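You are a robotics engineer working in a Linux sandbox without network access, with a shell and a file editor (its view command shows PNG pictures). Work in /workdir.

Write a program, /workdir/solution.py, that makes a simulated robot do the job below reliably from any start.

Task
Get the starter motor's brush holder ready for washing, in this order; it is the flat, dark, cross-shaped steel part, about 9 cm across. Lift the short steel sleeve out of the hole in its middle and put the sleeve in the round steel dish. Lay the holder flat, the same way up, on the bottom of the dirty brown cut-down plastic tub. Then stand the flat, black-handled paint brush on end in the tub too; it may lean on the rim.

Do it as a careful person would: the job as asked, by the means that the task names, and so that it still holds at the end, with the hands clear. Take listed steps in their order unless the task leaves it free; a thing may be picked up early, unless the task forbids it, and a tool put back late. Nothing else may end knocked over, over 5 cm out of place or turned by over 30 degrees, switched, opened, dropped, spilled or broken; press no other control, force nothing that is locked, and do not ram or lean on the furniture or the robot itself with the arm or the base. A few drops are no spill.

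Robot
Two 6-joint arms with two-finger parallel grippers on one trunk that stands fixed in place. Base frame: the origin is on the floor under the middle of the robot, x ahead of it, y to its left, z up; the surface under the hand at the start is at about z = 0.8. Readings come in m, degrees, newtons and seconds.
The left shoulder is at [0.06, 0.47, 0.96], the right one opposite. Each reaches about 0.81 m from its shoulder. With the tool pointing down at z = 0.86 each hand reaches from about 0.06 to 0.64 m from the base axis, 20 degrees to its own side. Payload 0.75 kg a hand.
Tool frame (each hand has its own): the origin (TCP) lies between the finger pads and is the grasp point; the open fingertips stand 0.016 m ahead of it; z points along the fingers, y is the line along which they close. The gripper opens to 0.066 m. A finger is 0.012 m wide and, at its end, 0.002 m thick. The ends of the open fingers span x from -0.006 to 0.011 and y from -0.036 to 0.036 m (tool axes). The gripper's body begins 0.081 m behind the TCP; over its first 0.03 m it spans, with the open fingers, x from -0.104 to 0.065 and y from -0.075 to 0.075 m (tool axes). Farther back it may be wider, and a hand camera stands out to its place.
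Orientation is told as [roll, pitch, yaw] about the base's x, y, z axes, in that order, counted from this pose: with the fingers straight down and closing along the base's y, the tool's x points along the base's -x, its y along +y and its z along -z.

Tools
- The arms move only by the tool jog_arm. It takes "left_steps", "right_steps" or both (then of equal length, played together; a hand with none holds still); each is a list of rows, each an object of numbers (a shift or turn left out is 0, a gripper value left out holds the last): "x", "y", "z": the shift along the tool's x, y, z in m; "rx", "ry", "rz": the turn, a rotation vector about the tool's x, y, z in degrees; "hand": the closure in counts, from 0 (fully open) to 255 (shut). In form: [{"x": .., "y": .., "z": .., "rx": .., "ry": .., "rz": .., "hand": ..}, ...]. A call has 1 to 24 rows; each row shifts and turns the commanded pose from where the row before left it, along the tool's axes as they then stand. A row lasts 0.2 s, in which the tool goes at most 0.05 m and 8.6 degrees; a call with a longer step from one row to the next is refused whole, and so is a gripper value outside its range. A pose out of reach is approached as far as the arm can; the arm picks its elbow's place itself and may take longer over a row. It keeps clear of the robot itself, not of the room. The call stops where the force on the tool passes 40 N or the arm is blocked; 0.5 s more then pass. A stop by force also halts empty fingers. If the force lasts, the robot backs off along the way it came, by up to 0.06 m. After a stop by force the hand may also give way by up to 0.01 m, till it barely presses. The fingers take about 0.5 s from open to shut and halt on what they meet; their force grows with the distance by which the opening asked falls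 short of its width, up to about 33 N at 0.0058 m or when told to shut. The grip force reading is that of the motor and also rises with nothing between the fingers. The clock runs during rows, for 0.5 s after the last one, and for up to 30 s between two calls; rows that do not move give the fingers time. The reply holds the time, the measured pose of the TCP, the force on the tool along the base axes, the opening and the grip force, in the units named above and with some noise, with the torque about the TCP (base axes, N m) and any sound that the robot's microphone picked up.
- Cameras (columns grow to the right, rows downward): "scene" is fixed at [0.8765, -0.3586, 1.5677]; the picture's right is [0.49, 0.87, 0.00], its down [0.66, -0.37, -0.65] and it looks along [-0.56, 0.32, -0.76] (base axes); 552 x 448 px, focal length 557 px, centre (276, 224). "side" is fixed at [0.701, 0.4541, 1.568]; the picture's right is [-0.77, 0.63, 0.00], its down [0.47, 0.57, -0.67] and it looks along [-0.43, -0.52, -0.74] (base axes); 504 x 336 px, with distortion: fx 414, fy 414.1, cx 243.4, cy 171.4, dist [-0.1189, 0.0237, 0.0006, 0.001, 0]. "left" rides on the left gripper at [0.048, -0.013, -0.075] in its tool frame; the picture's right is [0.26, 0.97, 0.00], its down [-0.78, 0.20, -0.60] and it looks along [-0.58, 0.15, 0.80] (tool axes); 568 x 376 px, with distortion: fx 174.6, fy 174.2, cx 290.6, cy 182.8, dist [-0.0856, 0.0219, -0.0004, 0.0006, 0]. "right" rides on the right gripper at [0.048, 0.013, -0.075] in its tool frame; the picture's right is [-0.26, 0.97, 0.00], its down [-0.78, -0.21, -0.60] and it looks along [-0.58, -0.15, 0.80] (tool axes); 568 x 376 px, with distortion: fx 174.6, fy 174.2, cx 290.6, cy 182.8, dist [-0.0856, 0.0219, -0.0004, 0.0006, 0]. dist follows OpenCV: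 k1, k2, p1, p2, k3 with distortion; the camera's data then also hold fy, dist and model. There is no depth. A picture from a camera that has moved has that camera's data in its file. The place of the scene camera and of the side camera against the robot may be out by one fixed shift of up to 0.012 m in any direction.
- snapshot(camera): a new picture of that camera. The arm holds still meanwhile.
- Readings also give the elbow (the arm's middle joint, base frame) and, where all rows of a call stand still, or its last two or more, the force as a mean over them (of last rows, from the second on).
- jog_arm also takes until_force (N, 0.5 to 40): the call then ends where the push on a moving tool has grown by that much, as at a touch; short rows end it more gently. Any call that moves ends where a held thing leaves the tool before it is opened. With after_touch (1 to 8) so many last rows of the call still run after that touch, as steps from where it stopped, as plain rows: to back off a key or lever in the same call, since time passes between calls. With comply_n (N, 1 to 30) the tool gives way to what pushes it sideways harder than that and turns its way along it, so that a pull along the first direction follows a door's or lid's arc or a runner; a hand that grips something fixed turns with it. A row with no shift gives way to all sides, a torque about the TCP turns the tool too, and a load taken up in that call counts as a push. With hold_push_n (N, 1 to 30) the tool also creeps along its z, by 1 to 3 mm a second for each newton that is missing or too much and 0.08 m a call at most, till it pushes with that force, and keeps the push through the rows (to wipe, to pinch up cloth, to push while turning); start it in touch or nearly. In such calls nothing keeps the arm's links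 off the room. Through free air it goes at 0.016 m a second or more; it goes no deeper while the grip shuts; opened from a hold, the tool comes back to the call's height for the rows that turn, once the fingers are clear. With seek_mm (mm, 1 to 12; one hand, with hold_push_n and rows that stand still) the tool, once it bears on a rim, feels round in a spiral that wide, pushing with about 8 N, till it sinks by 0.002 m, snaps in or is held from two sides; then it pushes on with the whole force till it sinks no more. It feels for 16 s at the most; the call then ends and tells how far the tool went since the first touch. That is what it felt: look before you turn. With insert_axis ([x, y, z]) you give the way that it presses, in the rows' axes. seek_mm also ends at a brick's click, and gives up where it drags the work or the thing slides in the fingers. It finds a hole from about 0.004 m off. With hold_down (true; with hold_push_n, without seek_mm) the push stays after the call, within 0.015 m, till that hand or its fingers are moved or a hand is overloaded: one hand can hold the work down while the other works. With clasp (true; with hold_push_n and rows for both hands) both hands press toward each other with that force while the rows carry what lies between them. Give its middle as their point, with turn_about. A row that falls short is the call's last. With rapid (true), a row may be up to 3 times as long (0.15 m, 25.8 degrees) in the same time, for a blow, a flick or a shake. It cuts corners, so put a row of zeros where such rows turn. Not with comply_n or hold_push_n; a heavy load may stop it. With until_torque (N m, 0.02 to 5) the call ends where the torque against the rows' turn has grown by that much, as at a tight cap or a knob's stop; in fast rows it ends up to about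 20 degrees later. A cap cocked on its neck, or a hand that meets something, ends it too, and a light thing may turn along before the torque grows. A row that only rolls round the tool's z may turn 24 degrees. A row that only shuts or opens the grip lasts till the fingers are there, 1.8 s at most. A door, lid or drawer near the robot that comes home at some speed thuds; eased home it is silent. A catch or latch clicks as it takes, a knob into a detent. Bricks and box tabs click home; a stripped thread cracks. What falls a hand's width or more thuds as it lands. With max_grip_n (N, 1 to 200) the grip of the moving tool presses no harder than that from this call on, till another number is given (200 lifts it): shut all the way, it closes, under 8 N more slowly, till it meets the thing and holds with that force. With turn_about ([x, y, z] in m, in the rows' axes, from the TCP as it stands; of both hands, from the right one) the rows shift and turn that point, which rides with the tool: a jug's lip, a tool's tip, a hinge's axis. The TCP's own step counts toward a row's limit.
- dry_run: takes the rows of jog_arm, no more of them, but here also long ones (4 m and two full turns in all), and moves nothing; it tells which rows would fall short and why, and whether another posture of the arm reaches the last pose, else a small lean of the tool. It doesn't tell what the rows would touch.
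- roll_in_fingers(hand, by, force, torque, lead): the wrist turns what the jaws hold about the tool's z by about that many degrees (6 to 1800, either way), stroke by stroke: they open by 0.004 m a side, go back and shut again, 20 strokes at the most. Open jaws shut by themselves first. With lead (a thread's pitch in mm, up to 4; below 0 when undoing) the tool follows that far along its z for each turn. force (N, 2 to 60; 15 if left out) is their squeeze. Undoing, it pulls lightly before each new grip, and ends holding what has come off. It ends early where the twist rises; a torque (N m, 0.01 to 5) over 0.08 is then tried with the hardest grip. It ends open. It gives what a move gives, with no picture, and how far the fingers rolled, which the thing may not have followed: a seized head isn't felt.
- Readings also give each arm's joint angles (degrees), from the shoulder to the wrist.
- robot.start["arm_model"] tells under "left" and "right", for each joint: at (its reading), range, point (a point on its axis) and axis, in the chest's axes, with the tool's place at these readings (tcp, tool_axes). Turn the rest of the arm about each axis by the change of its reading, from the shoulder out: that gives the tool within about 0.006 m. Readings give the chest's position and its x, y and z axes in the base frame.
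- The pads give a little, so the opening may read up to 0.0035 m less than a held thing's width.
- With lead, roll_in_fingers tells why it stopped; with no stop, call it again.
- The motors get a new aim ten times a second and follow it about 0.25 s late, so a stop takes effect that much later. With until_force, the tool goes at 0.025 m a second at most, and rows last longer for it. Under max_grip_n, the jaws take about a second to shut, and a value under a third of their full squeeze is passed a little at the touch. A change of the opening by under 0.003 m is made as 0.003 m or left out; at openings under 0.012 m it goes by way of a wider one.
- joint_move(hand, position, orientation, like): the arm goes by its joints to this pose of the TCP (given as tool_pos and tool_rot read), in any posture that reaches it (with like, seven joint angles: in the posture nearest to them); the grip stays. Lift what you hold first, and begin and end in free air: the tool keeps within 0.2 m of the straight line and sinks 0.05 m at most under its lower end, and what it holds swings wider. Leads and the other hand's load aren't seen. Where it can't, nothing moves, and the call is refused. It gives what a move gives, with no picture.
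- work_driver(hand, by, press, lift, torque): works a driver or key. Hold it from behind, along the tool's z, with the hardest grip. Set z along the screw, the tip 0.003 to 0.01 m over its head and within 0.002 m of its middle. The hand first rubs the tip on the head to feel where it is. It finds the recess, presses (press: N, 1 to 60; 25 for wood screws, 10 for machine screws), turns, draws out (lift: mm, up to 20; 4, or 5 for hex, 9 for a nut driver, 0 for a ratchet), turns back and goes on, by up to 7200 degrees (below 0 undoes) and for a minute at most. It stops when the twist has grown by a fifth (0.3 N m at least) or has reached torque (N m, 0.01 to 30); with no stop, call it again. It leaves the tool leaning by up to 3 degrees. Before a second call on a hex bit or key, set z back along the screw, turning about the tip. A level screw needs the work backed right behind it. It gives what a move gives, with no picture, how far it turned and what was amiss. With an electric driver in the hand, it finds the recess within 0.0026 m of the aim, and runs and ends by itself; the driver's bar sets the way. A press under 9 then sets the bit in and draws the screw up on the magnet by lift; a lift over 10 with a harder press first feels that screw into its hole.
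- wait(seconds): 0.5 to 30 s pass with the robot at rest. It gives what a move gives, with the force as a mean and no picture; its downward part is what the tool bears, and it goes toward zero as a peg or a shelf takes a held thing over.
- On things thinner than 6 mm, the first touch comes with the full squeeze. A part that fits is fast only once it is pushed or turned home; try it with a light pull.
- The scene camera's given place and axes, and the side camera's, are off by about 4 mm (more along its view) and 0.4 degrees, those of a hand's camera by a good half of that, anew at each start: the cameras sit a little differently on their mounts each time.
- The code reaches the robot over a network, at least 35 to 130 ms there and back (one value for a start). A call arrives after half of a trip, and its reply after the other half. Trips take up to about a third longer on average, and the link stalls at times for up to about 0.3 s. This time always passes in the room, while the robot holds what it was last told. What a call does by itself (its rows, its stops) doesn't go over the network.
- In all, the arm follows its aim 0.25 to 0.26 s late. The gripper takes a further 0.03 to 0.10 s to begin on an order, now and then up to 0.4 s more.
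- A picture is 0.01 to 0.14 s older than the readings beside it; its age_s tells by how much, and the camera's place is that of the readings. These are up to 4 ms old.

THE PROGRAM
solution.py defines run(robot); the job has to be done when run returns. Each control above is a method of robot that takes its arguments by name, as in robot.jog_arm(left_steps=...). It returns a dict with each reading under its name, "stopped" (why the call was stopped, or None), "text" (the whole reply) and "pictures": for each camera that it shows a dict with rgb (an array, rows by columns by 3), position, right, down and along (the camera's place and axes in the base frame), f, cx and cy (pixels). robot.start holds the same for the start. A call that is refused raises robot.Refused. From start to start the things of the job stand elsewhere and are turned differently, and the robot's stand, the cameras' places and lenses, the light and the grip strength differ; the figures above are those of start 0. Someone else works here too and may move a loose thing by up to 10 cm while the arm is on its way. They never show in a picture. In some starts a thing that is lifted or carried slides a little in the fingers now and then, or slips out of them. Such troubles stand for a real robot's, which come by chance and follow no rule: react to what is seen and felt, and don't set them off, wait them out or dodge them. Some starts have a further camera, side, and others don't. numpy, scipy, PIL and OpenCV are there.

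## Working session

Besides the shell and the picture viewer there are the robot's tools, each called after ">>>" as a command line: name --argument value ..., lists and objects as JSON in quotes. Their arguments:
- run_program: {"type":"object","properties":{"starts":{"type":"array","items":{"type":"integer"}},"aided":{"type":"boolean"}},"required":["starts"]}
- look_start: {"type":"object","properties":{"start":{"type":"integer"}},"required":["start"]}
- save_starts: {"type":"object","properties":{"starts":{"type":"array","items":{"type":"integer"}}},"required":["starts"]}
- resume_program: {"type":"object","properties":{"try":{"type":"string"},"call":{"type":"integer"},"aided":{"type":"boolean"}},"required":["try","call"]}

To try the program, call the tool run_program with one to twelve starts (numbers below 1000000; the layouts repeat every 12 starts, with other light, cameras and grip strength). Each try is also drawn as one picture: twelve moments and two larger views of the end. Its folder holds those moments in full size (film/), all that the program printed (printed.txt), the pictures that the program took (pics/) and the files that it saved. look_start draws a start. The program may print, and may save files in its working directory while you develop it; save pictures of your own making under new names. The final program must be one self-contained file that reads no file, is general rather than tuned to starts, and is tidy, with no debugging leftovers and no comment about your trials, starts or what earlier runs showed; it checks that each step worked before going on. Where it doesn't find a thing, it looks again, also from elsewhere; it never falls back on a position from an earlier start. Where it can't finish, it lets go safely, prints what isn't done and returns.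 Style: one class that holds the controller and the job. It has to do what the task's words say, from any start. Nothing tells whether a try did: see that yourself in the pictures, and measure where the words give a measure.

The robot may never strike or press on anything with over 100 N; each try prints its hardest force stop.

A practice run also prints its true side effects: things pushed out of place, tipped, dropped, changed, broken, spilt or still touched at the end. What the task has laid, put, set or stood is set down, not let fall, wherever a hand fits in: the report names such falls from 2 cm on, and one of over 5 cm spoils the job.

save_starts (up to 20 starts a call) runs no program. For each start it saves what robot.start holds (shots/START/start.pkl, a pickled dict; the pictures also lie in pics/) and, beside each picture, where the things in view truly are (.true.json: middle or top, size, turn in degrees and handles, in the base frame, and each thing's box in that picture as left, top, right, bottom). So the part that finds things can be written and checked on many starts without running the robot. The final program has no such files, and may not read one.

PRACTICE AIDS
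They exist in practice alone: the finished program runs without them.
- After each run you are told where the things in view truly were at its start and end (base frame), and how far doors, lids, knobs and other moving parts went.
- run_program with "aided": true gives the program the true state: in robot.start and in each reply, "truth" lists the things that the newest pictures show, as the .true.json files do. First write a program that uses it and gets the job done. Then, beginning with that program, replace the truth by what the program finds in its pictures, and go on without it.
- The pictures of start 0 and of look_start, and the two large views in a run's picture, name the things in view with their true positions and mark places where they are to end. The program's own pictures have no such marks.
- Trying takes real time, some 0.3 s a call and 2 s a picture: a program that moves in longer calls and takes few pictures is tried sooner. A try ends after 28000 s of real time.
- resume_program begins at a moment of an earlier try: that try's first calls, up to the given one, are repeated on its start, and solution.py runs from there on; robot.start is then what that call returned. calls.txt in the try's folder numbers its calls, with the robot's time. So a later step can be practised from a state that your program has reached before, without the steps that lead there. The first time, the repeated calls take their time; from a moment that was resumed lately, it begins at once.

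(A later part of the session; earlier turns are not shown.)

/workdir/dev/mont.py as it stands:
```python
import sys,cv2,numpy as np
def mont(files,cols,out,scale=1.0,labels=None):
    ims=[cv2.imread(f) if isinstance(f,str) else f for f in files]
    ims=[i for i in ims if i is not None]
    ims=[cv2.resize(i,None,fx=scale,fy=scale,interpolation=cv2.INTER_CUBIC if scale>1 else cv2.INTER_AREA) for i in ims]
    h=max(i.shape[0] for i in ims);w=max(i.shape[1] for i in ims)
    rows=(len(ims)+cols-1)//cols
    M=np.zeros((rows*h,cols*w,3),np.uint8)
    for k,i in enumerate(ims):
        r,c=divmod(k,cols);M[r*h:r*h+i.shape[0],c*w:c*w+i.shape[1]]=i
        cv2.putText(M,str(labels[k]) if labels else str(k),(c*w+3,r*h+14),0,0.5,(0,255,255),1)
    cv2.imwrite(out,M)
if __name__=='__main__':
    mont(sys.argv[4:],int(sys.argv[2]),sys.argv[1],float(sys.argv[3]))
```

```bash
cd /workdir && cat src/40_plan.py src/50_find.py
```

```text
    # ---------------------------------------------------------------- planning

    def hand_points(self, arm):
        """Points on the half open fingers, on their rail and on the two camera housings."""
        fingers = [np.linspace(near, far, 5).reshape(-1, 3) for corners in (self.finger_corners(0.04, s) for s in (-1, 1))
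                   for near, far in zip(corners, corners[1:])]
        plates = [grid(np.linspace(*xs, 6), np.linspace(*ys, count), -back) for xs, ys, count, back in (
            ((-0.0335, 0.0205), (-0.075, 0.075), 16, 0.092),
            ((0.0385, 0.0605), (0.002 * arm.side, 0.024 * arm.side), 3, 0.088),
            ((-0.1135, -0.0535), (-0.023, 0.023), 6, 0.124))]
        return np.vstack(fingers + plates)

    def cups(self):
        return [(self.places[name], cup) for name, cup in (("tub", TUB), ("dish", DISH)) if name in self.places]

    def resting(self, name):
        """A thing's pose, made level unless it leans."""
        place = self.places[name]
        return place if slope(place) > LEANING else level(place)

    def headroom(self, arm, pose):
        """How far a hand and its load are over the least height at which they may travel."""
        points = arm.points
        if self.load and self.load.arm is arm:
            points = np.vstack([points, apply(self.load.pose, OUTLINES[self.load.name])])
        points = apply(pose, points)
        ground = np.full(len(points), 0.04)
        for place, cup in self.cups():
            beside = np.hypot(*(points - place[:3, 3])[:, :2].T) - cup.radius - 0.035
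            if cup is TUB:
                beside = np.minimum(beside, place[0, 3] + cup.radius - points[:, 0])    # unknown things lie behind it
            ground = np.maximum(ground, cup.height + 0.024 - np.maximum(beside, 0))
        if "brush" in self.places and not self.load:
            tip = apply(self.places["brush"], (-BRUSH.length / 2, 0, 0))
            beside = np.hypot(*(points - tip)[:, :2].T) - 0.04
            ground = np.maximum(ground, tip[2] - TABLE + 0.024 - 3 * np.maximum(beside, 0))
        return (points[:, 2] - TABLE - ground).min()

    def clearance(self, arm, pose):
        """The least distance of a hand from the walls of the tub and the dish, and of its body from the table."""
        points = apply(pose, arm.points) - [0, 0, TABLE]
        gaps = [points[arm.points[:, 2] < -0.08, 2].min()]
        for place, cup in self.cups():
            beside = np.hypot(*(points - place[:3, 3])[:, :2].T) - cup.radius
            gaps.append(np.hypot(beside, np.maximum(points[:, 2] - cup.height, 0)).min())
        return min(gaps)

    def strain(self, arm, poses, tight=False):
        """How hard a series of hand poses is: near 0 if easy, and over 1 if it asks too much of the
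        arm's reach or joints or, unless it is meant to be tight, leaves too little room. Turning
        the joints far counts too, as that changes the error of their readings."""
        joints = np.array([self.inverse(arm, pose) for pose in poses])
        slack = np.minimum(joints - arm.limits[:, 0], arm.limits[:, 1] - joints)[:, [0, 1, 3, 4, 5]].min()
        room = 1 if tight else min(self.clearance(arm, pose) for pose in poses)
        parts = [(max(self.stretch(arm, pose) for pose in poses) - 0.53) / (STRETCH + 0.004 - 0.53),
                 (30 - slack) / 24, (30 - joints[:, 4].min()) / 22, (0.025 - room) / 0.02]
        return (np.maximum(parts, 0) ** 4).sum() + (np.ptp(joints, axis=0).max() / 120) ** 2

    def best_way(self, arm, step, grasp):
        """The easiest way to put a thing in its place from this grasp, and its strain."""
        goal = level(self.places[step.goal])

        def cost(bother, way):
            poses = [goal @ pose @ grasp.pose for pose in way]
            twist = self.inverse(arm, poses[0])[5] - self.joints(arm)[5] if self.load else 0
            return bother + self.strain(arm, poses, tight=step.name == "holder") + (twist / 400) ** 2

        return min(((cost(bother, way), way) for bother, way in step.ways(grasp)),
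                   key=lambda option: option[0], default=(np.inf, None))

    def prospects(self, step):
        """Each arm and grasp, with how much harder it makes the placing than the best of them."""
        options = [(arm, grasp, self.best_way(arm, step, grasp)[0]) for arm in self.arms.values() for grasp in step.grasps()]
        least = min(strain for _, _, strain in options)
        if least > HOPELESS:
            raise Setback(f"neither hand can get at the {step.goal}")
        return [(arm, grasp, strain - least) for arm, grasp, strain in options]

    def best_grasp(self, place, prospects):
        """The cost, arm, side of the thing and grasp that suit both pick and place, or else the pick."""
        options = []
        for arm, grasp, onward in prospects:
            for side in grasp.sides:
                strain = self.strain(arm, [place @ turn("z", side) @ pose for pose in grasp.stages + [grasp.pose]])
                cost = strain + grasp.bother + min(onward, DETOUR) + DETOUR * (strain > BEARABLE)
                options.append((cost, arm, side, grasp))
        return min(options, key=lambda option: option[0])

    def free_spots(self, name):
        """Poses between the places where things were seen to lie, each with a cost for being crowded."""
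        others = np.vstack([apply(place, OUTLINES[other]) for other, place in self.places.items() if other != name])
        points = {tuple(np.round((share * first + (1 - share) * second) / 0.03) * 0.03)
                  for first in self.bench for second in self.bench for share in (0.25, 0.5)}
        spots = [shift(*point, TABLE) @ turn("z", yaw) for point in sorted(points) for yaw in range(0, 360, 30)]
        rooms = [distance.cdist(apply(spot, OUTLINES[name])[:, :2], others[:, :2]).min() for spot in spots]
        return [((max(0.06 - room, 0) / 0.015) ** 2, spot) for room, spot in zip(rooms, spots) if room > 0.03]

    def lookouts(self, point, elevation, span):
        """The free arms' poses from which their cameras have a point in plain view, easiest first,
        each with the bearing of the camera from the point."""
        options = []
        for arm in self.arms.values():
            if self.load and self.load.arm is arm:
                continue
            for azimuth in range(0, 360, 30):
                for roll in range(0, 360, 45):
                    pose = shift(*point) @ turn("zy", azimuth, -90 - elevation) @ shift(z=-span) \
                        @ turn("zx", roll, -18) @ np.linalg.inv(arm.mount)
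                    strain = self.strain(arm, [pose])
                    if strain < 1 and self.headroom(arm, pose) > 0:
                        travel = np.abs(self.inverse(arm, pose) - self.joints(arm)).max()
                        options.append((strain + travel / 100 + arm.parked, arm, azimuth, pose))
        return [option[1:] for option in sorted(options, key=lambda option: option[0])]

    # ---------------------------------------------------------------- finding things

    def find(self, view, name, plane, reach, yaws, cell, heights=(0,), keep=1):
        """Fits of a shape around a pose, best first; their quality runs from 0 to 2."""
        area = reach if np.ndim(reach) else (-reach, reach, -reach, reach)
        sigma = [0.02, 0.02, 0.004, 0.5, 0.5, 10] if view.hand is None else [0.02, 0.02, 0.008, 3, 3, 10]
        edges, fits = self.shapes[name], []
        for height in heights:
            for score, start in self.search(view, edges, plane @ shift(z=height), area, yaws, cell, keep):
                twists = (0, -4, 4) if name == "brush" else (0,)
                pose, share = max((self.refine(view, edges, start @ turn("z", twist), sigma) for twist in twists),
                                  key=lambda fit: fit[1])
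                fits.append(SimpleNamespace(pose=pose, score=score, share=share, quality=score + share))
        return sorted(fits, key=lambda fit: -fit.quality)

    def glances(self, point, elevation, span, count):
        """Hand cameras' views of a point, each from another side."""
        taken = []
        for arm, azimuth, pose in self.lookouts(point, elevation, span):
            if len(taken) < count and all(abs(wrap(azimuth - other)) > 50 for other in taken):
                taken.append(azimuth)
                self.bring(arm, pose, opening=OPEN)
                yield self.look(arm.name)

    def survey(self, views, name):
        """Look for a lost thing all over the bench in these views, and tell if it was found."""
        others = [(place, cup) for place, cup in self.cups() if place is not self.places.get(name)]
        fits = [fit for view in views for fit in self.find(view, name, shift(z=TABLE), BENCH, YAWS[name], 0.002, keep=4)
                if all(apart(fit.pose, place) > cup.radius for place, cup in others)]
        best = max(fits, key=lambda fit: fit.quality, default=None)
        if not best or best.quality < SURE:
            return False
        self.places[name] = level(best.pose)
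        self.bench.append(best.pose[:2, 3])
        self.lost.discard(name)
        return True

    def locate(self, name):
        """Find a thing if it is lost: near its last place, in all cameras, then from all over the bench."""
        def seen_around(point, count):
            return any(self.survey([view], name) for view in self.glances((*point, TABLE), 70, 0.26, count))

        if name not in self.lost or name in self.places and seen_around(self.places[name][:2, 3], 1):
            return
        for arm in self.arms.values():
            self.park(arm)
        if self.survey([self.look(camera) for camera in self.cameras], name):
            return
        if not any(seen_around((np.mean(BENCH[:2]), y), 2) for y in np.linspace(*BENCH[2:], 6)[1:-1]):
            raise Setback(f"the {name} was not found")

    def track(self, view, name):
        """Measure a thing's pose with a hand's camera; it is a setback if it has gone or moved far."""
        guess = self.places[name]
        if self.load:
            self.hide(view, apply(view.hand @ self.load.pose, OUTLINES[self.load.name]))
        yaws = [0] if len(YAWS[name]) == 1 else range(-12, 13, 3)
        heights = (-0.016, -0.008, 0, 0.008, 0.016) if name == "tub" else (-0.006, 0, 0.006)
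        fits = self.find(view, name, guess, 0.03, yaws, 0.0012, heights)
        if not fits or fits[0].quality < 1.45:
            fits += self.find(view, name, guess, 0.14, YAWS[name], 0.0018, keep=3)
        best = max(fits, key=lambda fit: fit.quality, default=None)
        if not best or best.quality < LIKELY:
            self.lost.add(name)
            raise Setback(f"the {name} is not where it was")
        self.places[name] = best.pose
        step = between(guess, best.pose)
        if np.hypot(*step[:2]) > 0.04 or abs(step[5]) > 20:
            raise Setback(f"the {name} has been moved")

    def find_in(self, view, name, goal, cup, yaws):
        """The pose of a thing that lies on a cup's floor, seen from the cup, or None."""
        self.track(view, goal)
        floor = self.places[goal] @ shift(z=cup.floor)
        for fit in self.find(view, name, floor, cup.floor_radius, yaws, 0.0012, keep=3):
            pose = np.linalg.inv(floor) @ fit.pose
            if fit.quality > SURE and np.hypot(*pose[:2, 3]) < cup.floor_radius and abs(pose[2, 3]) < 0.012 and slope(pose) < 10:
                self.places[name] = fit.pose
                self.lost.discard(name)
                return pose
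        return None

    def find_standing(self, view):
        """The pose of the brush if it leans in the tub, seen from the tub, or None."""
        self.track(view, "tub")
        tub, edges, starts = self.places["tub"], self.shapes["brush"], []
        for azimuth in range(0, 360, 15):
            for lean in (8, 16, 27, 40, 52):
                out = RIM_LIMIT - BRUSH.thickness / 2 - (TUB.height - TUB.floor) * np.tan(np.radians(lean))
                for face in (0, 180):
                    pose = tub @ turn("z", azimuth) @ standing(out, 0, lean, face)
                    eye = apply(np.linalg.inv(pose), view.pose[:3, 3])
                    if eye[2] > 0.45 * np.linalg.norm(eye):
                        starts += self.search(view, edges, pose, (-0.012, 0.012, -0.02, 0.02), range(-12, 13, 3), 0.0015, 1)
        fits = [(score + share, pose) for score, start in sorted(starts, key=lambda start: -start[0])[:8]
                for pose, share in [self.refine(view, edges, start, [0.01, 0.01, 0.004, 6, 4, 6])]]
        quality, pose = max(fits, key=lambda fit: fit[0], default=(0, None))
        if quality < LIKELY:
            return None
        self.places["brush"] = pose
        self.lost.discard("brush")
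        return np.linalg.inv(tub) @ pose
```

```bash
cd /workdir && cat src/60_job.py dev/dbg.py dev/rv.py dev/lg.sh dev/build.sh
```

```text
    # ---------------------------------------------------------------- handling

    def pick(self, step, prospects):
        """Close in on a thing, looking again at each stage, then grip it and lift it."""
        name, mark = step.name, self.mark(step.name)
        cost, arm, side, grasp = self.best_grasp(self.resting(mark), prospects)
        if cost > HOPELESS:
            raise Setback(f"neither hand can get at the {name}")
        self.places[mark] = self.resting(mark) @ turn("z", side)
        self.bring(arm, self.places[mark] @ grasp.stages[0], opening=grasp.opening)
        self.track(self.look(arm.name), mark)
        for stage, pace in zip(grasp.stages[1:], (0.012, 0.006)):
            self.straight(arm, self.places[mark] @ stage, pace)
            self.track(self.look(arm.name), mark)
        place = self.places[mark]
        self.straight(arm, place @ grasp.pose, 0.003, touching=True)
        self.fingers(arm, 0, max_grip_n=15)
        self.places[name] = place
        if abs(self.width(arm) - grasp.width) > 0.003:
            self.lost.add(name)
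            self.fingers(arm, min(self.width(arm) + 0.008, grasp.opening))
            raise Setback(f"the fingers missed the {name}")
        self.load = SimpleNamespace(name=name, arm=arm, grasp=grasp, pose=np.linalg.inv(grasp.pose))
        self.carry(place @ shift(z=0.03), 0.004, touching=True)
        self.rise(arm)

    def mark(self, name):
        """What is looked at to find a thing: until it is taken out, the sleeve goes with the holder."""
        return "holder" if name == "sleeve" and name not in self.places else name

    def check_load(self):
        load = self.load
        if self.width(load.arm) < load.grasp.width - 0.004:
            self.load = None
            self.places[load.name] = level(self.hand(load.arm) @ load.pose)
            self.lost.add(load.name)
            raise Setback(f"the {load.name} slipped out of the fingers")

    def carry(self, pose, pace=None, **options):
        """Take the held thing to a pose: by a swing, or straight at a given pace."""
        arm, goal = self.load.arm, pose @ np.linalg.inv(self.load.pose)
        if pace:
            self.straight(arm, goal, pace, **options)
        else:
            self.bring(arm, goal)
        self.check_load()

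    def release(self, opening):
        load, self.load = self.load, None
        self.places[load.name] = self.hand(load.arm) @ load.pose
        self.fingers(load.arm, opening)

    def set_aside(self, prospects=()):
        """Set the held thing down on a free part of the bench, where it can be taken in a better grasp."""
        arm, grasp, name = self.load.arm, self.load.grasp, self.load.name
        options = []
        for crowding, spot in self.free_spots(name):
            poses = [spot @ shift(z=z) @ grasp.pose for z in (0, 0.06)]
            travel = np.abs(self.inverse(arm, poses[1]) - self.joints(arm)).max()
            options.append((crowding + self.strain(arm, poses) + (travel / 100) ** 2 + 3 * apart(spot, self.places[name]), spot))
        options.sort(key=lambda option: option[0])
        wanted = [prospect for prospect in prospects if prospect[2] < 1]
        if wanted:
            options = [(cost + self.best_grasp(spot, wanted)[0], spot) for cost, spot in options[:80]]
        spot = min(options, key=lambda option: option[0])[1]
        self.carry(spot @ shift(z=0.06))
        self.carry(spot @ shift(z=-0.004), 0.004, touching=True)
        self.release(grasp.opening)
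        self.rise(arm)

    # ---------------------------------------------------------------- the sleeve

    @staticmethod
    def sleeve_grasps():
        """Across the sleeve, with the fingers in two of the holder's open channels."""
        return [SimpleNamespace(pose=shift(z=0.008) @ pointing(tilt, roll), sides=range(0, 360, 90),
                                stages=[shift(z=z) @ pointing(tilt, roll) for z in (0.09, 0.04, 0.024)],
                                opening=0.046, width=0.0297, bother=((tilt - 20) / 25) ** 2 + roll / 600)
                for tilt in (10, 20, 28, 36) for roll in (0, 180)]

    @staticmethod
    def sleeve_ways(grasp):
        return [(0, [turn("z", yaw) @ shift(z=z) for z in (0.07, 0.028, DISH.floor - 0.002)]) for yaw in range(0, 360, 20)]

    def place_sleeve(self, way):
        arm, grasp = self.load.arm, self.load.grasp
        self.carry(self.places["dish"] @ way[0])
        self.track(self.look(arm.name), "dish")
        self.carry(self.places["dish"] @ way[1], 0.01)
        self.track(self.look(arm.name), "dish")
        dish = self.places["dish"]
        self.carry(dish @ way[2], 0.004, touching=True)
        self.release(grasp.opening)
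        self.straight(arm, dish @ way[0] @ shift(z=0.01) @ grasp.pose, 0.01)

    def sleeve_is_placed(self, view):
        return self.find_in(view, "sleeve", "dish", DISH, [0]) is not None

    # ---------------------------------------------------------------- the holder

    @staticmethod
    def holder_grasps():
        """Across the channel that lies ahead of the hand, with the finger tips down on the plate."""
        return [SimpleNamespace(pose=shift(0.028, 0, 0.002) @ pointing(tilt, roll), sides=range(0, 360, 90),
                                stages=[shift(0.028 - back * (roll > 0), 0, z) @ pointing(tilt, roll)
                                        for back, z in ((0.04, 0.095), (0.03, 0.05), (0.005, 0.024))],
                                opening=0.034, width=0.0166, bother=((tilt - 27) / 20) ** 2, tilt=tilt, roll=roll)
                for tilt in (20, 26, 30) for roll in (0, 180)]

    @staticmethod
    def holder_ways(grasp):
        """Down through the tub's mouth with the fingers in its middle; the camera has to be on top."""
        if not grasp.roll or grasp.tilt < 25:
            return []
        stages = ((-0.03, 0.1), (-0.006, 0.08), (0, 0.035), (0.007, 0.014), (0.01, -0.002))
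        return [(0, [turn("z", yaw) @ shift(x, 0, TUB.floor + z) for x, z in stages]) for yaw in range(-90, 91, 5)]

    def place_holder(self, way):
        arm, grasp = self.load.arm, self.load.grasp
        self.carry(self.places["tub"] @ way[0])
        self.track(self.look(arm.name), "tub")
        self.carry(self.places["tub"] @ way[1], 0.008)
        self.track(self.look(arm.name), "tub")
        tub = self.places["tub"]
        for pose, pace in zip(way[2:], (0.008, 0.005, 0.003)):
            self.carry(tub @ pose, pace, touching=pace < 0.008)
        self.release(0.024)
        self.straight(arm, tub @ way[-1] @ shift(z=0.03) @ grasp.pose, 0.005, touching=True)
        self.straight(arm, tub @ way[1] @ shift(z=0.02) @ grasp.pose, 0.01)
        self.straight(arm, tub @ way[0] @ shift(z=0.01) @ grasp.pose, 0.01)

    def holder_is_placed(self, view):
        self.bed = self.find_in(view, "holder", "tub", TUB, YAWS["holder"])
        return self.bed is not None

    # ---------------------------------------------------------------- the brush

    @staticmethod
    def brush_grasps():
        """Across the handle, close to the head."""
        return [SimpleNamespace(pose=shift(-0.04, 0, 0.006) @ pointing(tilt, roll), sides=[0],
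                                stages=[shift(-0.04 + (ahead if roll else -ahead), 0, z) @ pointing(tilt, roll)
                                        for ahead, z in ((0.03, 0.13), (0.02, 0.06), (0, 0.026))],
                                opening=0.04, width=0.0132, bother=((tilt - 34) / 25) ** 2, tilt=tilt, roll=roll)
                for tilt in (-15, 8, 17, 26, 35) for roll in (0, 180)]

    def gap(self, azimuth):
        """The room for the brush's foot between the holder and the tub's wall, in this direction."""
        corners = np.vstack([apply(turn("z", -azimuth) @ self.bed @ turn("z", side),
                                   grid(HOLDER.outer, (-HOLDER.half, HOLDER.half), 0)) for side in range(0, 360, 90)])
        return FOOT_LIMIT - corners[np.abs(corners[:, 1]) < BRUSH.width / 2 + 0.008, 0].max()

    def brush_ways(self, grasp):
        """Bristles down along the wall into the gap beside the holder, which then keeps the foot from
        sliding, and back against the rim. The camera has to be on the bristles' side to see the tub."""
        if not grasp.roll or grasp.tilt < 15:
            return []
        dip = grasp.tilt - 43
        poses = [standing(*stage) for stage in ((0.022, 0.1, dip), (0.022, 0.03, dip), (0.044, 0.022, -2),
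                                                (0.043, 0.003, -2), (0.034, 0.004, 10), (0.034, -0.003, 10))]
        return [((max(0.022 - self.gap(azimuth), 0) / 0.006) ** 2,
                 [turn("z", azimuth) @ pose for pose in
                  [shift(0.07, aside, 0.23) @ turn("z", 180) @ pointing(42) @ np.linalg.inv(grasp.pose)] + poses])
                for azimuth in range(0, 360, 10) if self.gap(azimuth) > 0.01 for aside in (-0.085, 0.085)]

    def place_brush(self, way):
        arm, grasp = self.load.arm, self.load.grasp
        self.carry(self.places["tub"] @ way[0])
        self.watch(arm)
        self.carry(self.places["tub"] @ way[1], 0.012)
        self.carry(self.places["tub"] @ way[2], 0.008)
        self.watch(arm)
        tub = self.places["tub"]
        for pose in way[3:]:
            self.carry(tub @ pose, 0.003, touching=True)
            self.note(arm)
        self.release(grasp.opening)
        self.straight(arm, self.hand(arm) @ shift(z=-0.1), 0.008)

    def watch(self, arm):
        self.track(self.look(arm.name), "tub")

    def note(self, arm):
        pass

    def brush_is_placed(self, view):
        pose = self.find_standing(view)
        return pose is not None and -pose[2, 0] > np.cos(np.radians(STEEPEST))

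    # ---------------------------------------------------------------- the job

    def is_placed(self, step, arm=None):
        """Look whether a thing is in its place: with the hand that put it there, then from other sides."""
        point = apply(level(self.places[step.goal]), (0, 0, step.sight[0]))
        if arm and step.is_placed(self.look(arm.name)):
            return True
        self.lost.add(step.name)
        return any(step.is_placed(view) for view in self.glances(point, *step.sight[1:], 2))

    def attempt(self, step):
        """One try at a step, from whatever state the tries before it have left."""
        if self.load:
            self.check_load()
        for arm in self.arms.values():
            self.rise(arm)
        self.locate(step.goal)
        prospects = self.prospects(step)
        if not self.load:
            if step.name in self.lost and step.name in self.places and self.is_placed(step):
                return
            self.locate(self.mark(step.name))
            self.pick(step, prospects)
        arm, grasp = self.load.arm, self.load.grasp
        if not any(other is arm and np.allclose(choice.pose, grasp.pose) and onward < DETOUR for other, choice, onward in prospects):
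            self.set_aside(prospects)
            raise Setback(f"the {step.name} has to be taken in another grasp")
        step.place(self.best_way(arm, step, grasp)[1])
        if not self.is_placed(step, arm):
            raise Setback(f"the {step.name} was not seen in its place")

    def work(self):
        start = self.robot.start["pictures"]
        for arm in self.arms.values():
            self.calibrate(arm, [start[arm.name]])
        views = [self.make_view(camera, start[camera]) for camera in self.cameras]
        for name in ("dish", "tub", "holder", "brush"):
            self.survey(views, name)
        steps = [SimpleNamespace(name="sleeve", goal="dish", grasps=self.sleeve_grasps, ways=self.sleeve_ways,
                                 place=self.place_sleeve, is_placed=self.sleeve_is_placed, sight=(0.02, 70, 0.2)),
                 SimpleNamespace(name="holder", goal="tub", grasps=self.holder_grasps, ways=self.holder_ways,
                                 place=self.place_holder, is_placed=self.holder_is_placed, sight=(0.04, 72, 0.17)),
                 SimpleNamespace(name="brush", goal="tub", grasps=self.brush_grasps, ways=self.brush_ways,
                                 place=self.place_brush, is_placed=self.brush_is_placed, sight=(0.1, 35, 0.28))]
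        while steps:
            for _ in range(ATTEMPTS):
                try:
                    self.attempt(steps[0])
                    break
                except Setback as setback:
                    print(f"Trying again: {setback}.")
            else:
                break
            steps.pop(0)
        for arm in self.arms.values():
            try:
                self.rise(arm)
                self.park(arm)
            except Setback:
                pass
        for step in steps:
            print(f"Not done: the {step.name} is not in the {step.goal}.")


def run(robot):
    WashJob(robot).work()


np.set_printoptions(precision=1,suppress=True,linewidth=200)
import time as _time,pickle as _pickle
NM={'holder':'brush holder','tub':'cut-down tub','dish':'steel parts dish','brush':'paint brush','sleeve':'keeper sleeve'}
def fmt(p): return f"{(p[:3,3]*1e3).round(1)} yaw {bearing(p[:2,0]):.1f} slope {slope(p):.1f}"
def log(*a):
    with open('log.txt','a') as f: print(*a,file=f)
class Spy:
    def __init__(s,r): s.r=r;s.start=r.start;s.Refused=r.Refused;s.n=0;s.TR={};s.t=0;s.see(r.start)
    def see(s,rep):
        s.t=rep.get('time',s.t)
        for t in rep.get('truth',[]):
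            k={v:k for k,v in NM.items()}.get(t['name'])
            if not k: continue
            o=s.TR.get(k)
            if o is None or np.abs(np.subtract(o['centre'],t['centre'])).max()>.0015 or abs(o['tilt']-t['tilt'])>1 or abs(wrap(o['yaw']-t['yaw']))>3:
                s.TR[k]=t;log(f"         TRUE {k} {t['centre']} yaw {t['yaw']} tilt {t['tilt']} z {t.get('foot_top_z')}")
    def __getattr__(s,n):
        def call(**k):
            rep=getattr(s.r,n)(**k);s.n+=1;s.see(rep);return rep
        return call
class Dev(WashJob):
    VIEWS=[]
    def rep(s,arm,goal,tag):
        h=s.hand(arm);r=s.reading
        log(f"{s.robot.n:3d} {tag:8s} {arm.name[0]} t{r['time']:.0f} at {(h[:3,3]*1e3).round(0)} err {(h[:3,3]-goal[:3,3])*1e3} {between(goal,h)[3:]} q {s.joints(arm).round(0)} F {r[arm.name+'_contact_force']} w {s.width(arm)} {r['stopped'] or ''}")
    def straight(s,arm,goal,*a,**k):
        try: super().straight(arm,goal,*a,**k)
        finally: s.rep(arm,goal,'straight')
    def swing(s,arm,goal,*a,**k):
        try: super().swing(arm,goal,*a,**k)
        finally: s.rep(arm,goal,'swing')
    def fingers(s,arm,opening,*a,**k):
        h=s.hand(arm)
        try: super().fingers(arm,opening,*a,**k)
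        finally: s.rep(arm,h,f'grip {opening:.3f}')
    def look(s,camera):
        v=super().look(camera);log(f"{s.robot.n:3d} look {camera}");v.call=s.robot.n;v.camera=camera
        s.VIEWS.append({k:x for k,x in vars(v).items() if k not in('image','free')}|dict(width=s.width(s.arms[camera]) if camera in SIDE else None,places=dict(s.places),load=s.load and (s.load.name,s.load.arm.name,s.load.pose),truth=dict(s.robot.TR)))
        _pickle.dump(s.VIEWS,open('views.pkl','wb'));return v
    def find(s,view,name,plane,reach,*a,**k):
        t=_time.time();F=super().find(view,name,plane,reach,*a,**k)
        log(f"      find {name} r{reach if not np.ndim(reach) else 'all'} "+(f"{F[0].score:.2f}/{F[0].share:.2f} {fmt(F[0].pose)} next {[round(f.quality,2) for f in F[1:] if apart(f.pose,F[0].pose)>.01][:2]}" if F else 'none')+f" {_time.time()-t:.1f}s");return F
    def pick(s,step,P):
        m=s.mark(step.name);c,arm,side,g=s.best_grasp(s.resting(m),P);b=s.resting(m)@turn('z',side)
        log(f"PLAN {step.name} {arm.name} side {side} tilt {180-slope(g.pose):.0f} flip {int(g.pose[0,0]>0)} pick {s.strain(arm,[b@p for p in g.stages+[g.pose]]):.2f} place {s.best_way(arm,step,g)[0]:.2f}");super().pick(step,P)
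    DR=[]
    def drive(s,arm,path,opening=None,touching=False,**k):
        b=s.joints(arm);super().drive(arm,path,opening,touching,**k)
        s.DR.append(dict(arm=arm.name,call=s.robot.n,before=b,path=np.array(path),aim=arm.aim.copy(),after=s.joints(arm),touching=touching,load=s.load and s.load.name,F=s.reading[arm.name+'_contact_force']));_pickle.dump(s.DR,open('drives.pkl','wb'))
    def find_in(s,*a):
        p=super().find_in(*a);log('   IN',a[1],fmt(p) if p is not None else None);return p
    def find_standing(s,v):
        t=_time.time();p=super().find_standing(v);log('   STANDING',p is not None and f"lean {np.degrees(np.arccos(-p[2,0])):.1f} centre {apply(p,(0,0,.0065))*1e3}",f'{_time.time()-t:.1f}s');return p
    def note(s,arm):
        T=s.robot.TR;M=np.linalg.inv(s.places['tub'])@s.hand(arm)@s.load.pose;foot=apply(M,(.0985,0,.0065));c=apply(M,(0,0,.0065));t=''
        if 'brush' in T: t=f"| centre err {1e3*(c-np.array(T['brush']['centre'])+[*T['tub']['centre'][:2],TABLE])} lean err {slope(M)-T['brush']['tilt']:.1f}"
        log('   NOTE foot r %.1f z %.1f az %.0f lean %.1f'%(1e3*np.hypot(*foot[:2]),1e3*foot[2]-4,bearing(foot),slope(M)-90),t)
    def watch(s,arm):
        super().watch(arm);s.note(arm)
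    def attempt(s,step):
        log('ATTEMPT',step.name)
        try: super().attempt(step)
        except Setback as e: log('SETBACK',e);raise
    def calibrate(s,arm,p):
        sh=super().calibrate(arm,p);log('cal',arm.name,round(sh,2),between(arm.given_mount,arm.mount)*[1e3,1e3,1e3,1,1,1]);return sh
def run(robot):
    s=Dev(Spy(robot));s.work();s.look('scene')
"""load the views of a run"""
import sys,pickle,glob,json;sys.path.insert(0,'/workdir/dev')
from core import *
from mont import mont
np.set_printoptions(precision=1,suppress=True,linewidth=200)
def job(s=0): return WashJob(SimpleNamespace(start=pickle.load(open(f'/workdir/shots/{s}/start.pkl','rb'))))
def views(run,j=None):
    j=j or job();V=pickle.load(open(f'/workdir/runs/{run}/views.pkl','rb'))
    F=[f for f in sorted(glob.glob(f'/workdir/runs/{run}/pics/*.png')) if not f.split('/')[-1].startswith('000')]
    out=[]
    for d,f in zip(V,F):
        assert f.endswith(d['camera']+'.png'),(f,d['camera'])
        v=SimpleNamespace(**d);v.file=f;v.bgr=cv2.imread(f);rgb=v.bgr[...,::-1].astype(np.float32);v.image=np.sqrt(rgb+4)
        v.free=np.ones(rgb.shape[:2],np.uint8)
        if v.hand is not None:
            for s in (-1, 1):
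                corners = j.finger_corners(v.width, s)
                for near, far in zip(corners, corners[1:]):
                    points = np.linspace(near, far, 6).reshape(-1, 3)
                    pixels, ahead = j.project(v, apply(v.hand, points))
                    if ahead.sum() > 2: cv2.fillConvexPoly(v.free, cv2.convexHull(pixels[ahead].round().astype(np.int32)), 0)
            v.free[-len(rgb) // 4:] = 0
        v.free[[0, -1]] = v.free[:, [0, -1]] = 0
        v.free = cv2.erode(v.free, np.ones((5, 5), np.uint8));out.append(v)
    return out
def draw(j,v,items,zoom=3,pad=30,gamma=.7):
    """items: (pose, edges)"""
    im=(255*(v.bgr/255.)**gamma).astype(np.uint8);im=cv2.resize(im,None,fx=zoom,fy=zoom,interpolation=cv2.INTER_CUBIC);U=[]
    for k,(p,e) in enumerate(items):
        u,a=j.project(v,apply(p,e[:,:3]));u=u[a];U.append(u)
        for x in u: cv2.circle(im,tuple(np.round(x*zoom+(zoom-1)/2).astype(int)),1,[(0,255,0),(0,0,255),(255,255,0)][k%3],-1)
    U=np.vstack(U);lo=np.maximum(U.min(0)-pad,0).astype(int)*zoom;hi=(U.max(0)+pad).astype(int)*zoom
    return im[lo[1]:hi[1],lo[0]:hi[0]]
if __name__=='__main__':
    ims=[];L=[]
    for a in sys.argv[3:]:
        run,calls=a.split(':')
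        V=views(run)
        for c in calls.split(','):
            for v in V:
                if v.call==int(c): ims.append(v.bgr);L.append(f'{run} {c}')
    mont(ims,int(sys.argv[1]),'/tmp/m.png',float(sys.argv[2]),L)
#!/bin/bash
# lg.sh run pattern count [cut]
sed -n "/$2/,\$p" /workdir/runs/$1/log.txt | sed -E 's/ +/ /g; s/ q \[[^]]*\]//; s/ next \[\]//; s/ [0-9.]+s$//' | head -$3 | cut -c1-${4:-120}
#!/bin/bash
# build.sh [dev [experiment file]]
cd /workdir; cat src/*.py > dev/core.py; if [ -n "$1" ]; then cat dev/core.py dev/dbg.py $2 > solution.py; else cp dev/core.py solution.py; fi
```

```bash
cd /workdir && dev/lg.sh 012_start14 "PLAN brush" 60 150
```

```text
PLAN brush right side 0 tilt 35 flip 1 pick 0.02 place 0.29
 58 swing r t117 at [ 344. -370. 932.] err [-0.3 -0.8 2.2] [-0.5 -0.7 -0.2] F [17.1, 2.9, -2.3] w 0.0397 
 59 look right
 find brush r0.03 0.70/1.00 [ 345.7 -367.5 786. ] yaw 154.3 slope 3.5
 60 straight r t120 at [ 361. -373. 848.] err [0.4 2. 0.9] [-0.4 -0.1 -0.1] F [3.5, 0.5, 5.7] w 0.0397 
 61 look right
 find brush r0.03 0.75/0.91 [ 346.4 -364.5 792.1] yaw 154.6 slope 2.3
 62 straight r t123 at [ 382. -381. 820.] err [0.1 0.1 0.3] [-0.2 -0.3 -0.3] F [-16.7, -0.8, 2.5] w 0.0397 
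 63 look right
 find brush r0.03 0.70/0.91 [ 345.8 -363.7 793.9] yaw 154.7 slope 2.2
 64 straight r t125 at [ 383. -381. 803.] err [ 0.6 -0. 2.2] [-0.3 -0.3 0.1] F [-19.0, -2.5, 8.5] w 0.0403 
 66 grip 0.000 r t130 at [ 382. -381. 803.] err [-0.2 0. 0. ] [-0.1 0. 0.1] F [6.2, -0.7, 0.3] w 0.0133 
 TRUE brush [0.347, -0.358, 0.834] yaw 153.0 tilt 0 z [0.827, 0.841]
 67 straight r t132 at [ 382. -379. 830.] err [-0.2 0.5 -0.6] [-0.1 -0. 0. ] F [-2.0, -1.1, -10.4] w 0.0133 
 TRUE brush [0.347, -0.359, 0.851] yaw 153.0 tilt 0 z [0.844, 0.859]
 68 straight r t133 at [ 382. -379. 848.] err [-0.3 -0.3 -1.1] [ 0.1 -0. -0.2] F [-3.0, 0.4, -9.9] w 0.0133 
 TRUE brush [0.39, -0.128, 0.993] yaw 162.0 tilt 74 z [0.896, 1.089]
 69 swing r t138 at [ 406. -132. 1035.] err [-0.7 1.5 0.4] [-0.3 -0.1 0.2] F [1.0, 0.3, -8.9] w 0.0133 
 70 look right
 find tub r0.03 0.72/0.98 [507.7 -80.8 810.6] yaw -0.5 slope 2.0
 NOTE foot r 136.0 z 90.4 az -162 lean -14.1 | centre err [ 4.8 2.8 -3.2] lean err 1.9
 TRUE brush [0.49, -0.081, 1.007] yaw 146.0 tilt 80 z [0.908, 1.106]
 71 straight r t141 at [ 499. -85. 1051.] err [ 0.2 0.4 -0.8] [0.2 0.1 0.3] F [-9.4, -14.3, -4.9] w 0.0133 
 TRUE brush [0.491, -0.08, 0.939] yaw 145.0 tilt 80 z [0.84, 1.038]
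 72 straight r t144 at [500. -83. 983.] err [-0.6 0.9 1.6] [-0.2 -0. 0.1] F [2.4, 4.3, 6.0] w 0.0133 
 73 look right
 find tub r0.03 0.41/0.52 [500.2 -78.6 811.1] yaw -0.5 slope 2.0 next [0.55]
 find tub r0.14 0.32/0.50 [500.1 -78.5 811.1] yaw -0.5 slope 2.0 next [0.8, 0.75]
SETBACK the tub is not where it was
ATTEMPT brush
 TRUE brush [0.491, -0.08, 0.987] yaw 150.0 tilt 80 z [0.888, 1.086]
 74 straight r t146 at [ 501. -83. 1031.] err [ 0.3 -0.1 -9.5] [ 0.5 0.2 -0.5] F [-12.1, -20.1, -9.4] w 0.0133 
 TRUE brush [0.49, -0.079, 0.994] yaw 150.0 tilt 80 z [0.895, 1.093]
 75 straight r t147 at [ 500. -82. 1037.] err [-0.7 0.7 -2.6] [-0.1 0.3 0. ] F [-16.5, -25.4, -9.6] w 0.0133 
 TRUE brush [0.245, -0.405, 1.013] yaw -167.0 tilt 36 z [0.949, 1.076]
 76 swing r t151 at [ 280. -401. 1034.] err [-0.4 -1.2 3.9] [-0.1 -1.2 0.4] F [11.8, 6.5, 3.9] w 0.0133 
 TRUE brush [0.244, -0.407, 1.012] yaw -167.0 tilt 36 z [0.949, 1.076]
 77 swing l t155 at [484. -21. 947.] err [ 0. 0.1 -1.5] [-0.1 0. -0. ] F [-21.6, 19.4, -3.1] w 0.0661 
 78 look left
 find tub rall 0.75/0.97 [500.2 -78.2 799.2] yaw -0.0 slope 2.4 next [0.73, 0.7]
 79 swing l t160 at [ 281. 400. 1031.] err [ 0.6 -0.4 1. ] [ 0.7 -0.4 -0.2] F [12.3, -6.3, 4.6] w 0.0661 
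 TRUE brush [0.391, -0.131, 0.988] yaw 160.0 tilt 74 z [0.891, 1.084]
 80 swing r t164 at [ 406. -135. 1030.] err [ 1.1 -0.5 0.3] [ 0.4 -0.1 -0. ] F [-8.0, -17.3, -6.1] w 0.0133 
 81 look right
 find tub r0.03 0.73/0.98 [508.3 -80.7 810.2] yaw -0.0 slope 2.2 next [0.97]
 NOTE foot r 135.4 z 86.4 az -162 lean -14.4 | centre err [ 4.4 3.4 -2.2] lean err 1.6
 TRUE brush [0.488, -0.081, 1.006] yaw 151.0 tilt 81 z [0.907, 1.105]
 82 straight r t167 at [ 497. -84. 1050.] err [-0.9 0.5 -1. ] [ 0.4 0. -0.2] F [-17.9, -25.4, -9.9] w 0.0133 
 TRUE brush [0.491, -0.078, 0.941] yaw 145.0 tilt 81 z [0.842, 1.041]
 83 straight r t169 at [500. -81. 985.] err [-0.2 2.5 4.3] [-0.5 -0.3 0.2] F [1.0, 3.5, 5.8] w 0.0133 
 84 look right
 find tub r0.03 0.39/0.48 [500.4 -78.4 811. ] yaw -0.1 slope 1.8 next [0.6]
 find tub r0.14 0.33/0.50 [499.8 -78.6 811.4] yaw -0.1 slope 2.4 next [0.79, 0.74]
SETBACK the tub is not where it was
ATTEMPT brush
 TRUE brush [0.491, -0.077, 0.988] yaw 149.0 tilt 81 z [0.889, 1.087]
 85 straight r t172 at [ 500. -80. 1032.] err [-0.1 0.4 -8.7] [ 0.4 0. -0.4] F [-11.6, -19.6, -9.2] w 0.0133 
 TRUE brush [0.491, -0.076, 0.995] yaw 149.0 tilt 81 z [0.896, 1.094]
 86 straight r t173 at [ 500. -79. 1039.] err [-0.1 1. -1.4] [-0.1 0.2 0.1] F [-15.3, -26.3, -8.4] w 0.0133 
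 TRUE brush [0.244, -0.405, 1.01] yaw -167.0 tilt 35 z [0.947, 1.073]
```

```bash
cd /workdir && for r in 012_start14 012_start16 012_start18 012_start20; do echo == $r; grep -E "ATTEMPT|SETBACK|PLAN|STANDING|IN " runs/$r/log.txt | sed -E 's/ +/ /g' | cut -c1-110 | head -45; done
```

```text
== 012_start14
ATTEMPT sleeve
PLAN sleeve right side 0 tilt 28 flip 0 pick 0.01 place 0.02
SETBACK the dish is not where it was
ATTEMPT sleeve
 IN sleeve [-0.8 -4.4 7.5] yaw -0.0 slope 1.8
ATTEMPT holder
PLAN holder right side 0 tilt 26 flip 1 pick 0.01 place 0.04
 IN holder [ 8.2 -1.3 -1.4] yaw 20.0 slope 0.9
ATTEMPT brush
PLAN brush right side 0 tilt 35 flip 1 pick 0.02 place 0.29
SETBACK the tub is not where it was
ATTEMPT brush
SETBACK the tub is not where it was
ATTEMPT brush
SETBACK the tub is not where it was
ATTEMPT brush
SETBACK the tub is not where it was
ATTEMPT brush
SETBACK the tub is not where it was
ATTEMPT brush
SETBACK the tub is not where it was
ATTEMPT brush
SETBACK the tub is not where it was
ATTEMPT brush
SETBACK the tub is not where it was
== 012_start16
ATTEMPT sleeve
PLAN sleeve left side 270 tilt 20 flip 0 pick 0.01 place 0.01
 IN sleeve None
 IN sleeve None
 IN sleeve None
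SETBACK the sleeve was not seen in its place
ATTEMPT sleeve
 IN sleeve None
 IN sleeve None
SETBACK the sleeve was not found
ATTEMPT sleeve
 IN sleeve None
 IN sleeve None
SETBACK the sleeve was not found
ATTEMPT sleeve
 IN sleeve None
 IN sleeve None
SETBACK the sleeve was not found
ATTEMPT sleeve
 IN sleeve None
 IN sleeve None
PLAN sleeve right side 0 tilt 20 flip 0 pick 0.01 place 60.98
SETBACK the sleeve has been moved
ATTEMPT sleeve
PLAN sleeve left side 0 tilt 36 flip 0 pick 3.43 place 0.26
SETBACK the sleeve is not where it was
ATTEMPT sleeve
 IN sleeve [ 3.3 -1.3 7.6] yaw 0.0 slope 6.5
ATTEMPT holder
PLAN holder left side 90 tilt 30 flip 1 pick 0.03 place 1.45
SETBACK the holder has been moved
ATTEMPT holder
PLAN holder right side 90 tilt 26 flip 0 pick 0.01 place inf
SETBACK the holder has to be taken in another grasp
ATTEMPT holder
PLAN holder left side 270 tilt 30 flip 1 pick 0.02 place 1.45
 IN holder [11. -7.3 -3.5] yaw -29.4 slope 1.4
ATTEMPT brush
PLAN brush right side 0 tilt 35 flip 1 pick 0.02 place 1.39
 STANDING lean 10.2 centre [-38.2 -15.3 101.2] 1.4s
== 012_start18
ATTEMPT sleeve
PLAN sleeve left side 270 tilt 20 flip 0 pick 0.03 place 0.00
 IN sleeve None
 IN sleeve [-0.5 -0.2 10.6] yaw -0.0 slope 2.4
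ATTEMPT holder
PLAN holder right side 90 tilt 30 flip 1 pick 0.01 place 0.11
 IN holder [ 7.6 6.8 -2.2] yaw 29.9 slope 1.6
ATTEMPT brush
PLAN brush right side 0 tilt 17 flip 0 pick 0.11 place inf
SETBACK the brush has to be taken in another grasp
ATTEMPT brush
PLAN brush right side 0 tilt 35 flip 1 pick 0.17 place 0.28
SETBACK the tub is not where it was
ATTEMPT brush
SETBACK the tub has been moved
ATTEMPT brush
SETBACK the tub has been moved
ATTEMPT brush
 STANDING False 1.6s
 STANDING lean 13.2 centre [-11.4 -42.1 102.8] 1.4s
== 012_start20
ATTEMPT sleeve
PLAN sleeve left side 270 tilt 28 flip 0 pick 0.13 place 0.01
 IN sleeve None
 IN sleeve None
 IN sleeve None
SETBACK the sleeve was not seen in its place
ATTEMPT sleeve
 IN sleeve None
 IN sleeve None
PLAN sleeve left side 270 tilt 20 flip 0 pick 0.12 place 0.00
SETBACK the sleeve is not where it was
ATTEMPT sleeve
 IN sleeve None
 IN sleeve None
PLAN sleeve right side 270 tilt 20 flip 0 pick 0.01 place 104.82
SETBACK the sleeve is not where it was
ATTEMPT sleeve
 IN sleeve None
 IN sleeve None
PLAN sleeve left side 270 tilt 28 flip 0 pick 0.09 place 0.01
SETBACK the sleeve is not where it was
ATTEMPT sleeve
 IN sleeve None
 IN sleeve None
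PLAN sleeve right side 270 tilt 20 flip 0 pick 0.01 place 105.84
SETBACK the sleeve has been moved
ATTEMPT sleeve
PLAN sleeve right side 0 tilt 20 flip 0 pick 0.01 place 105.84
SETBACK the sleeve is not where it was
ATTEMPT sleeve
 IN sleeve None
 IN sleeve None
PLAN sleeve left side 270 tilt 20 flip 0 pick 0.02 place 0.00
SETBACK the sleeve is not where it was
ATTEMPT sleeve
 IN sleeve None
 IN sleeve None
SETBACK the sleeve was not found
```

```bash
cd /workdir && dev/build.sh dev && python dev/rv.py 2 1.6 012_start14:70,73,81,84
```

```text
(no output)
```

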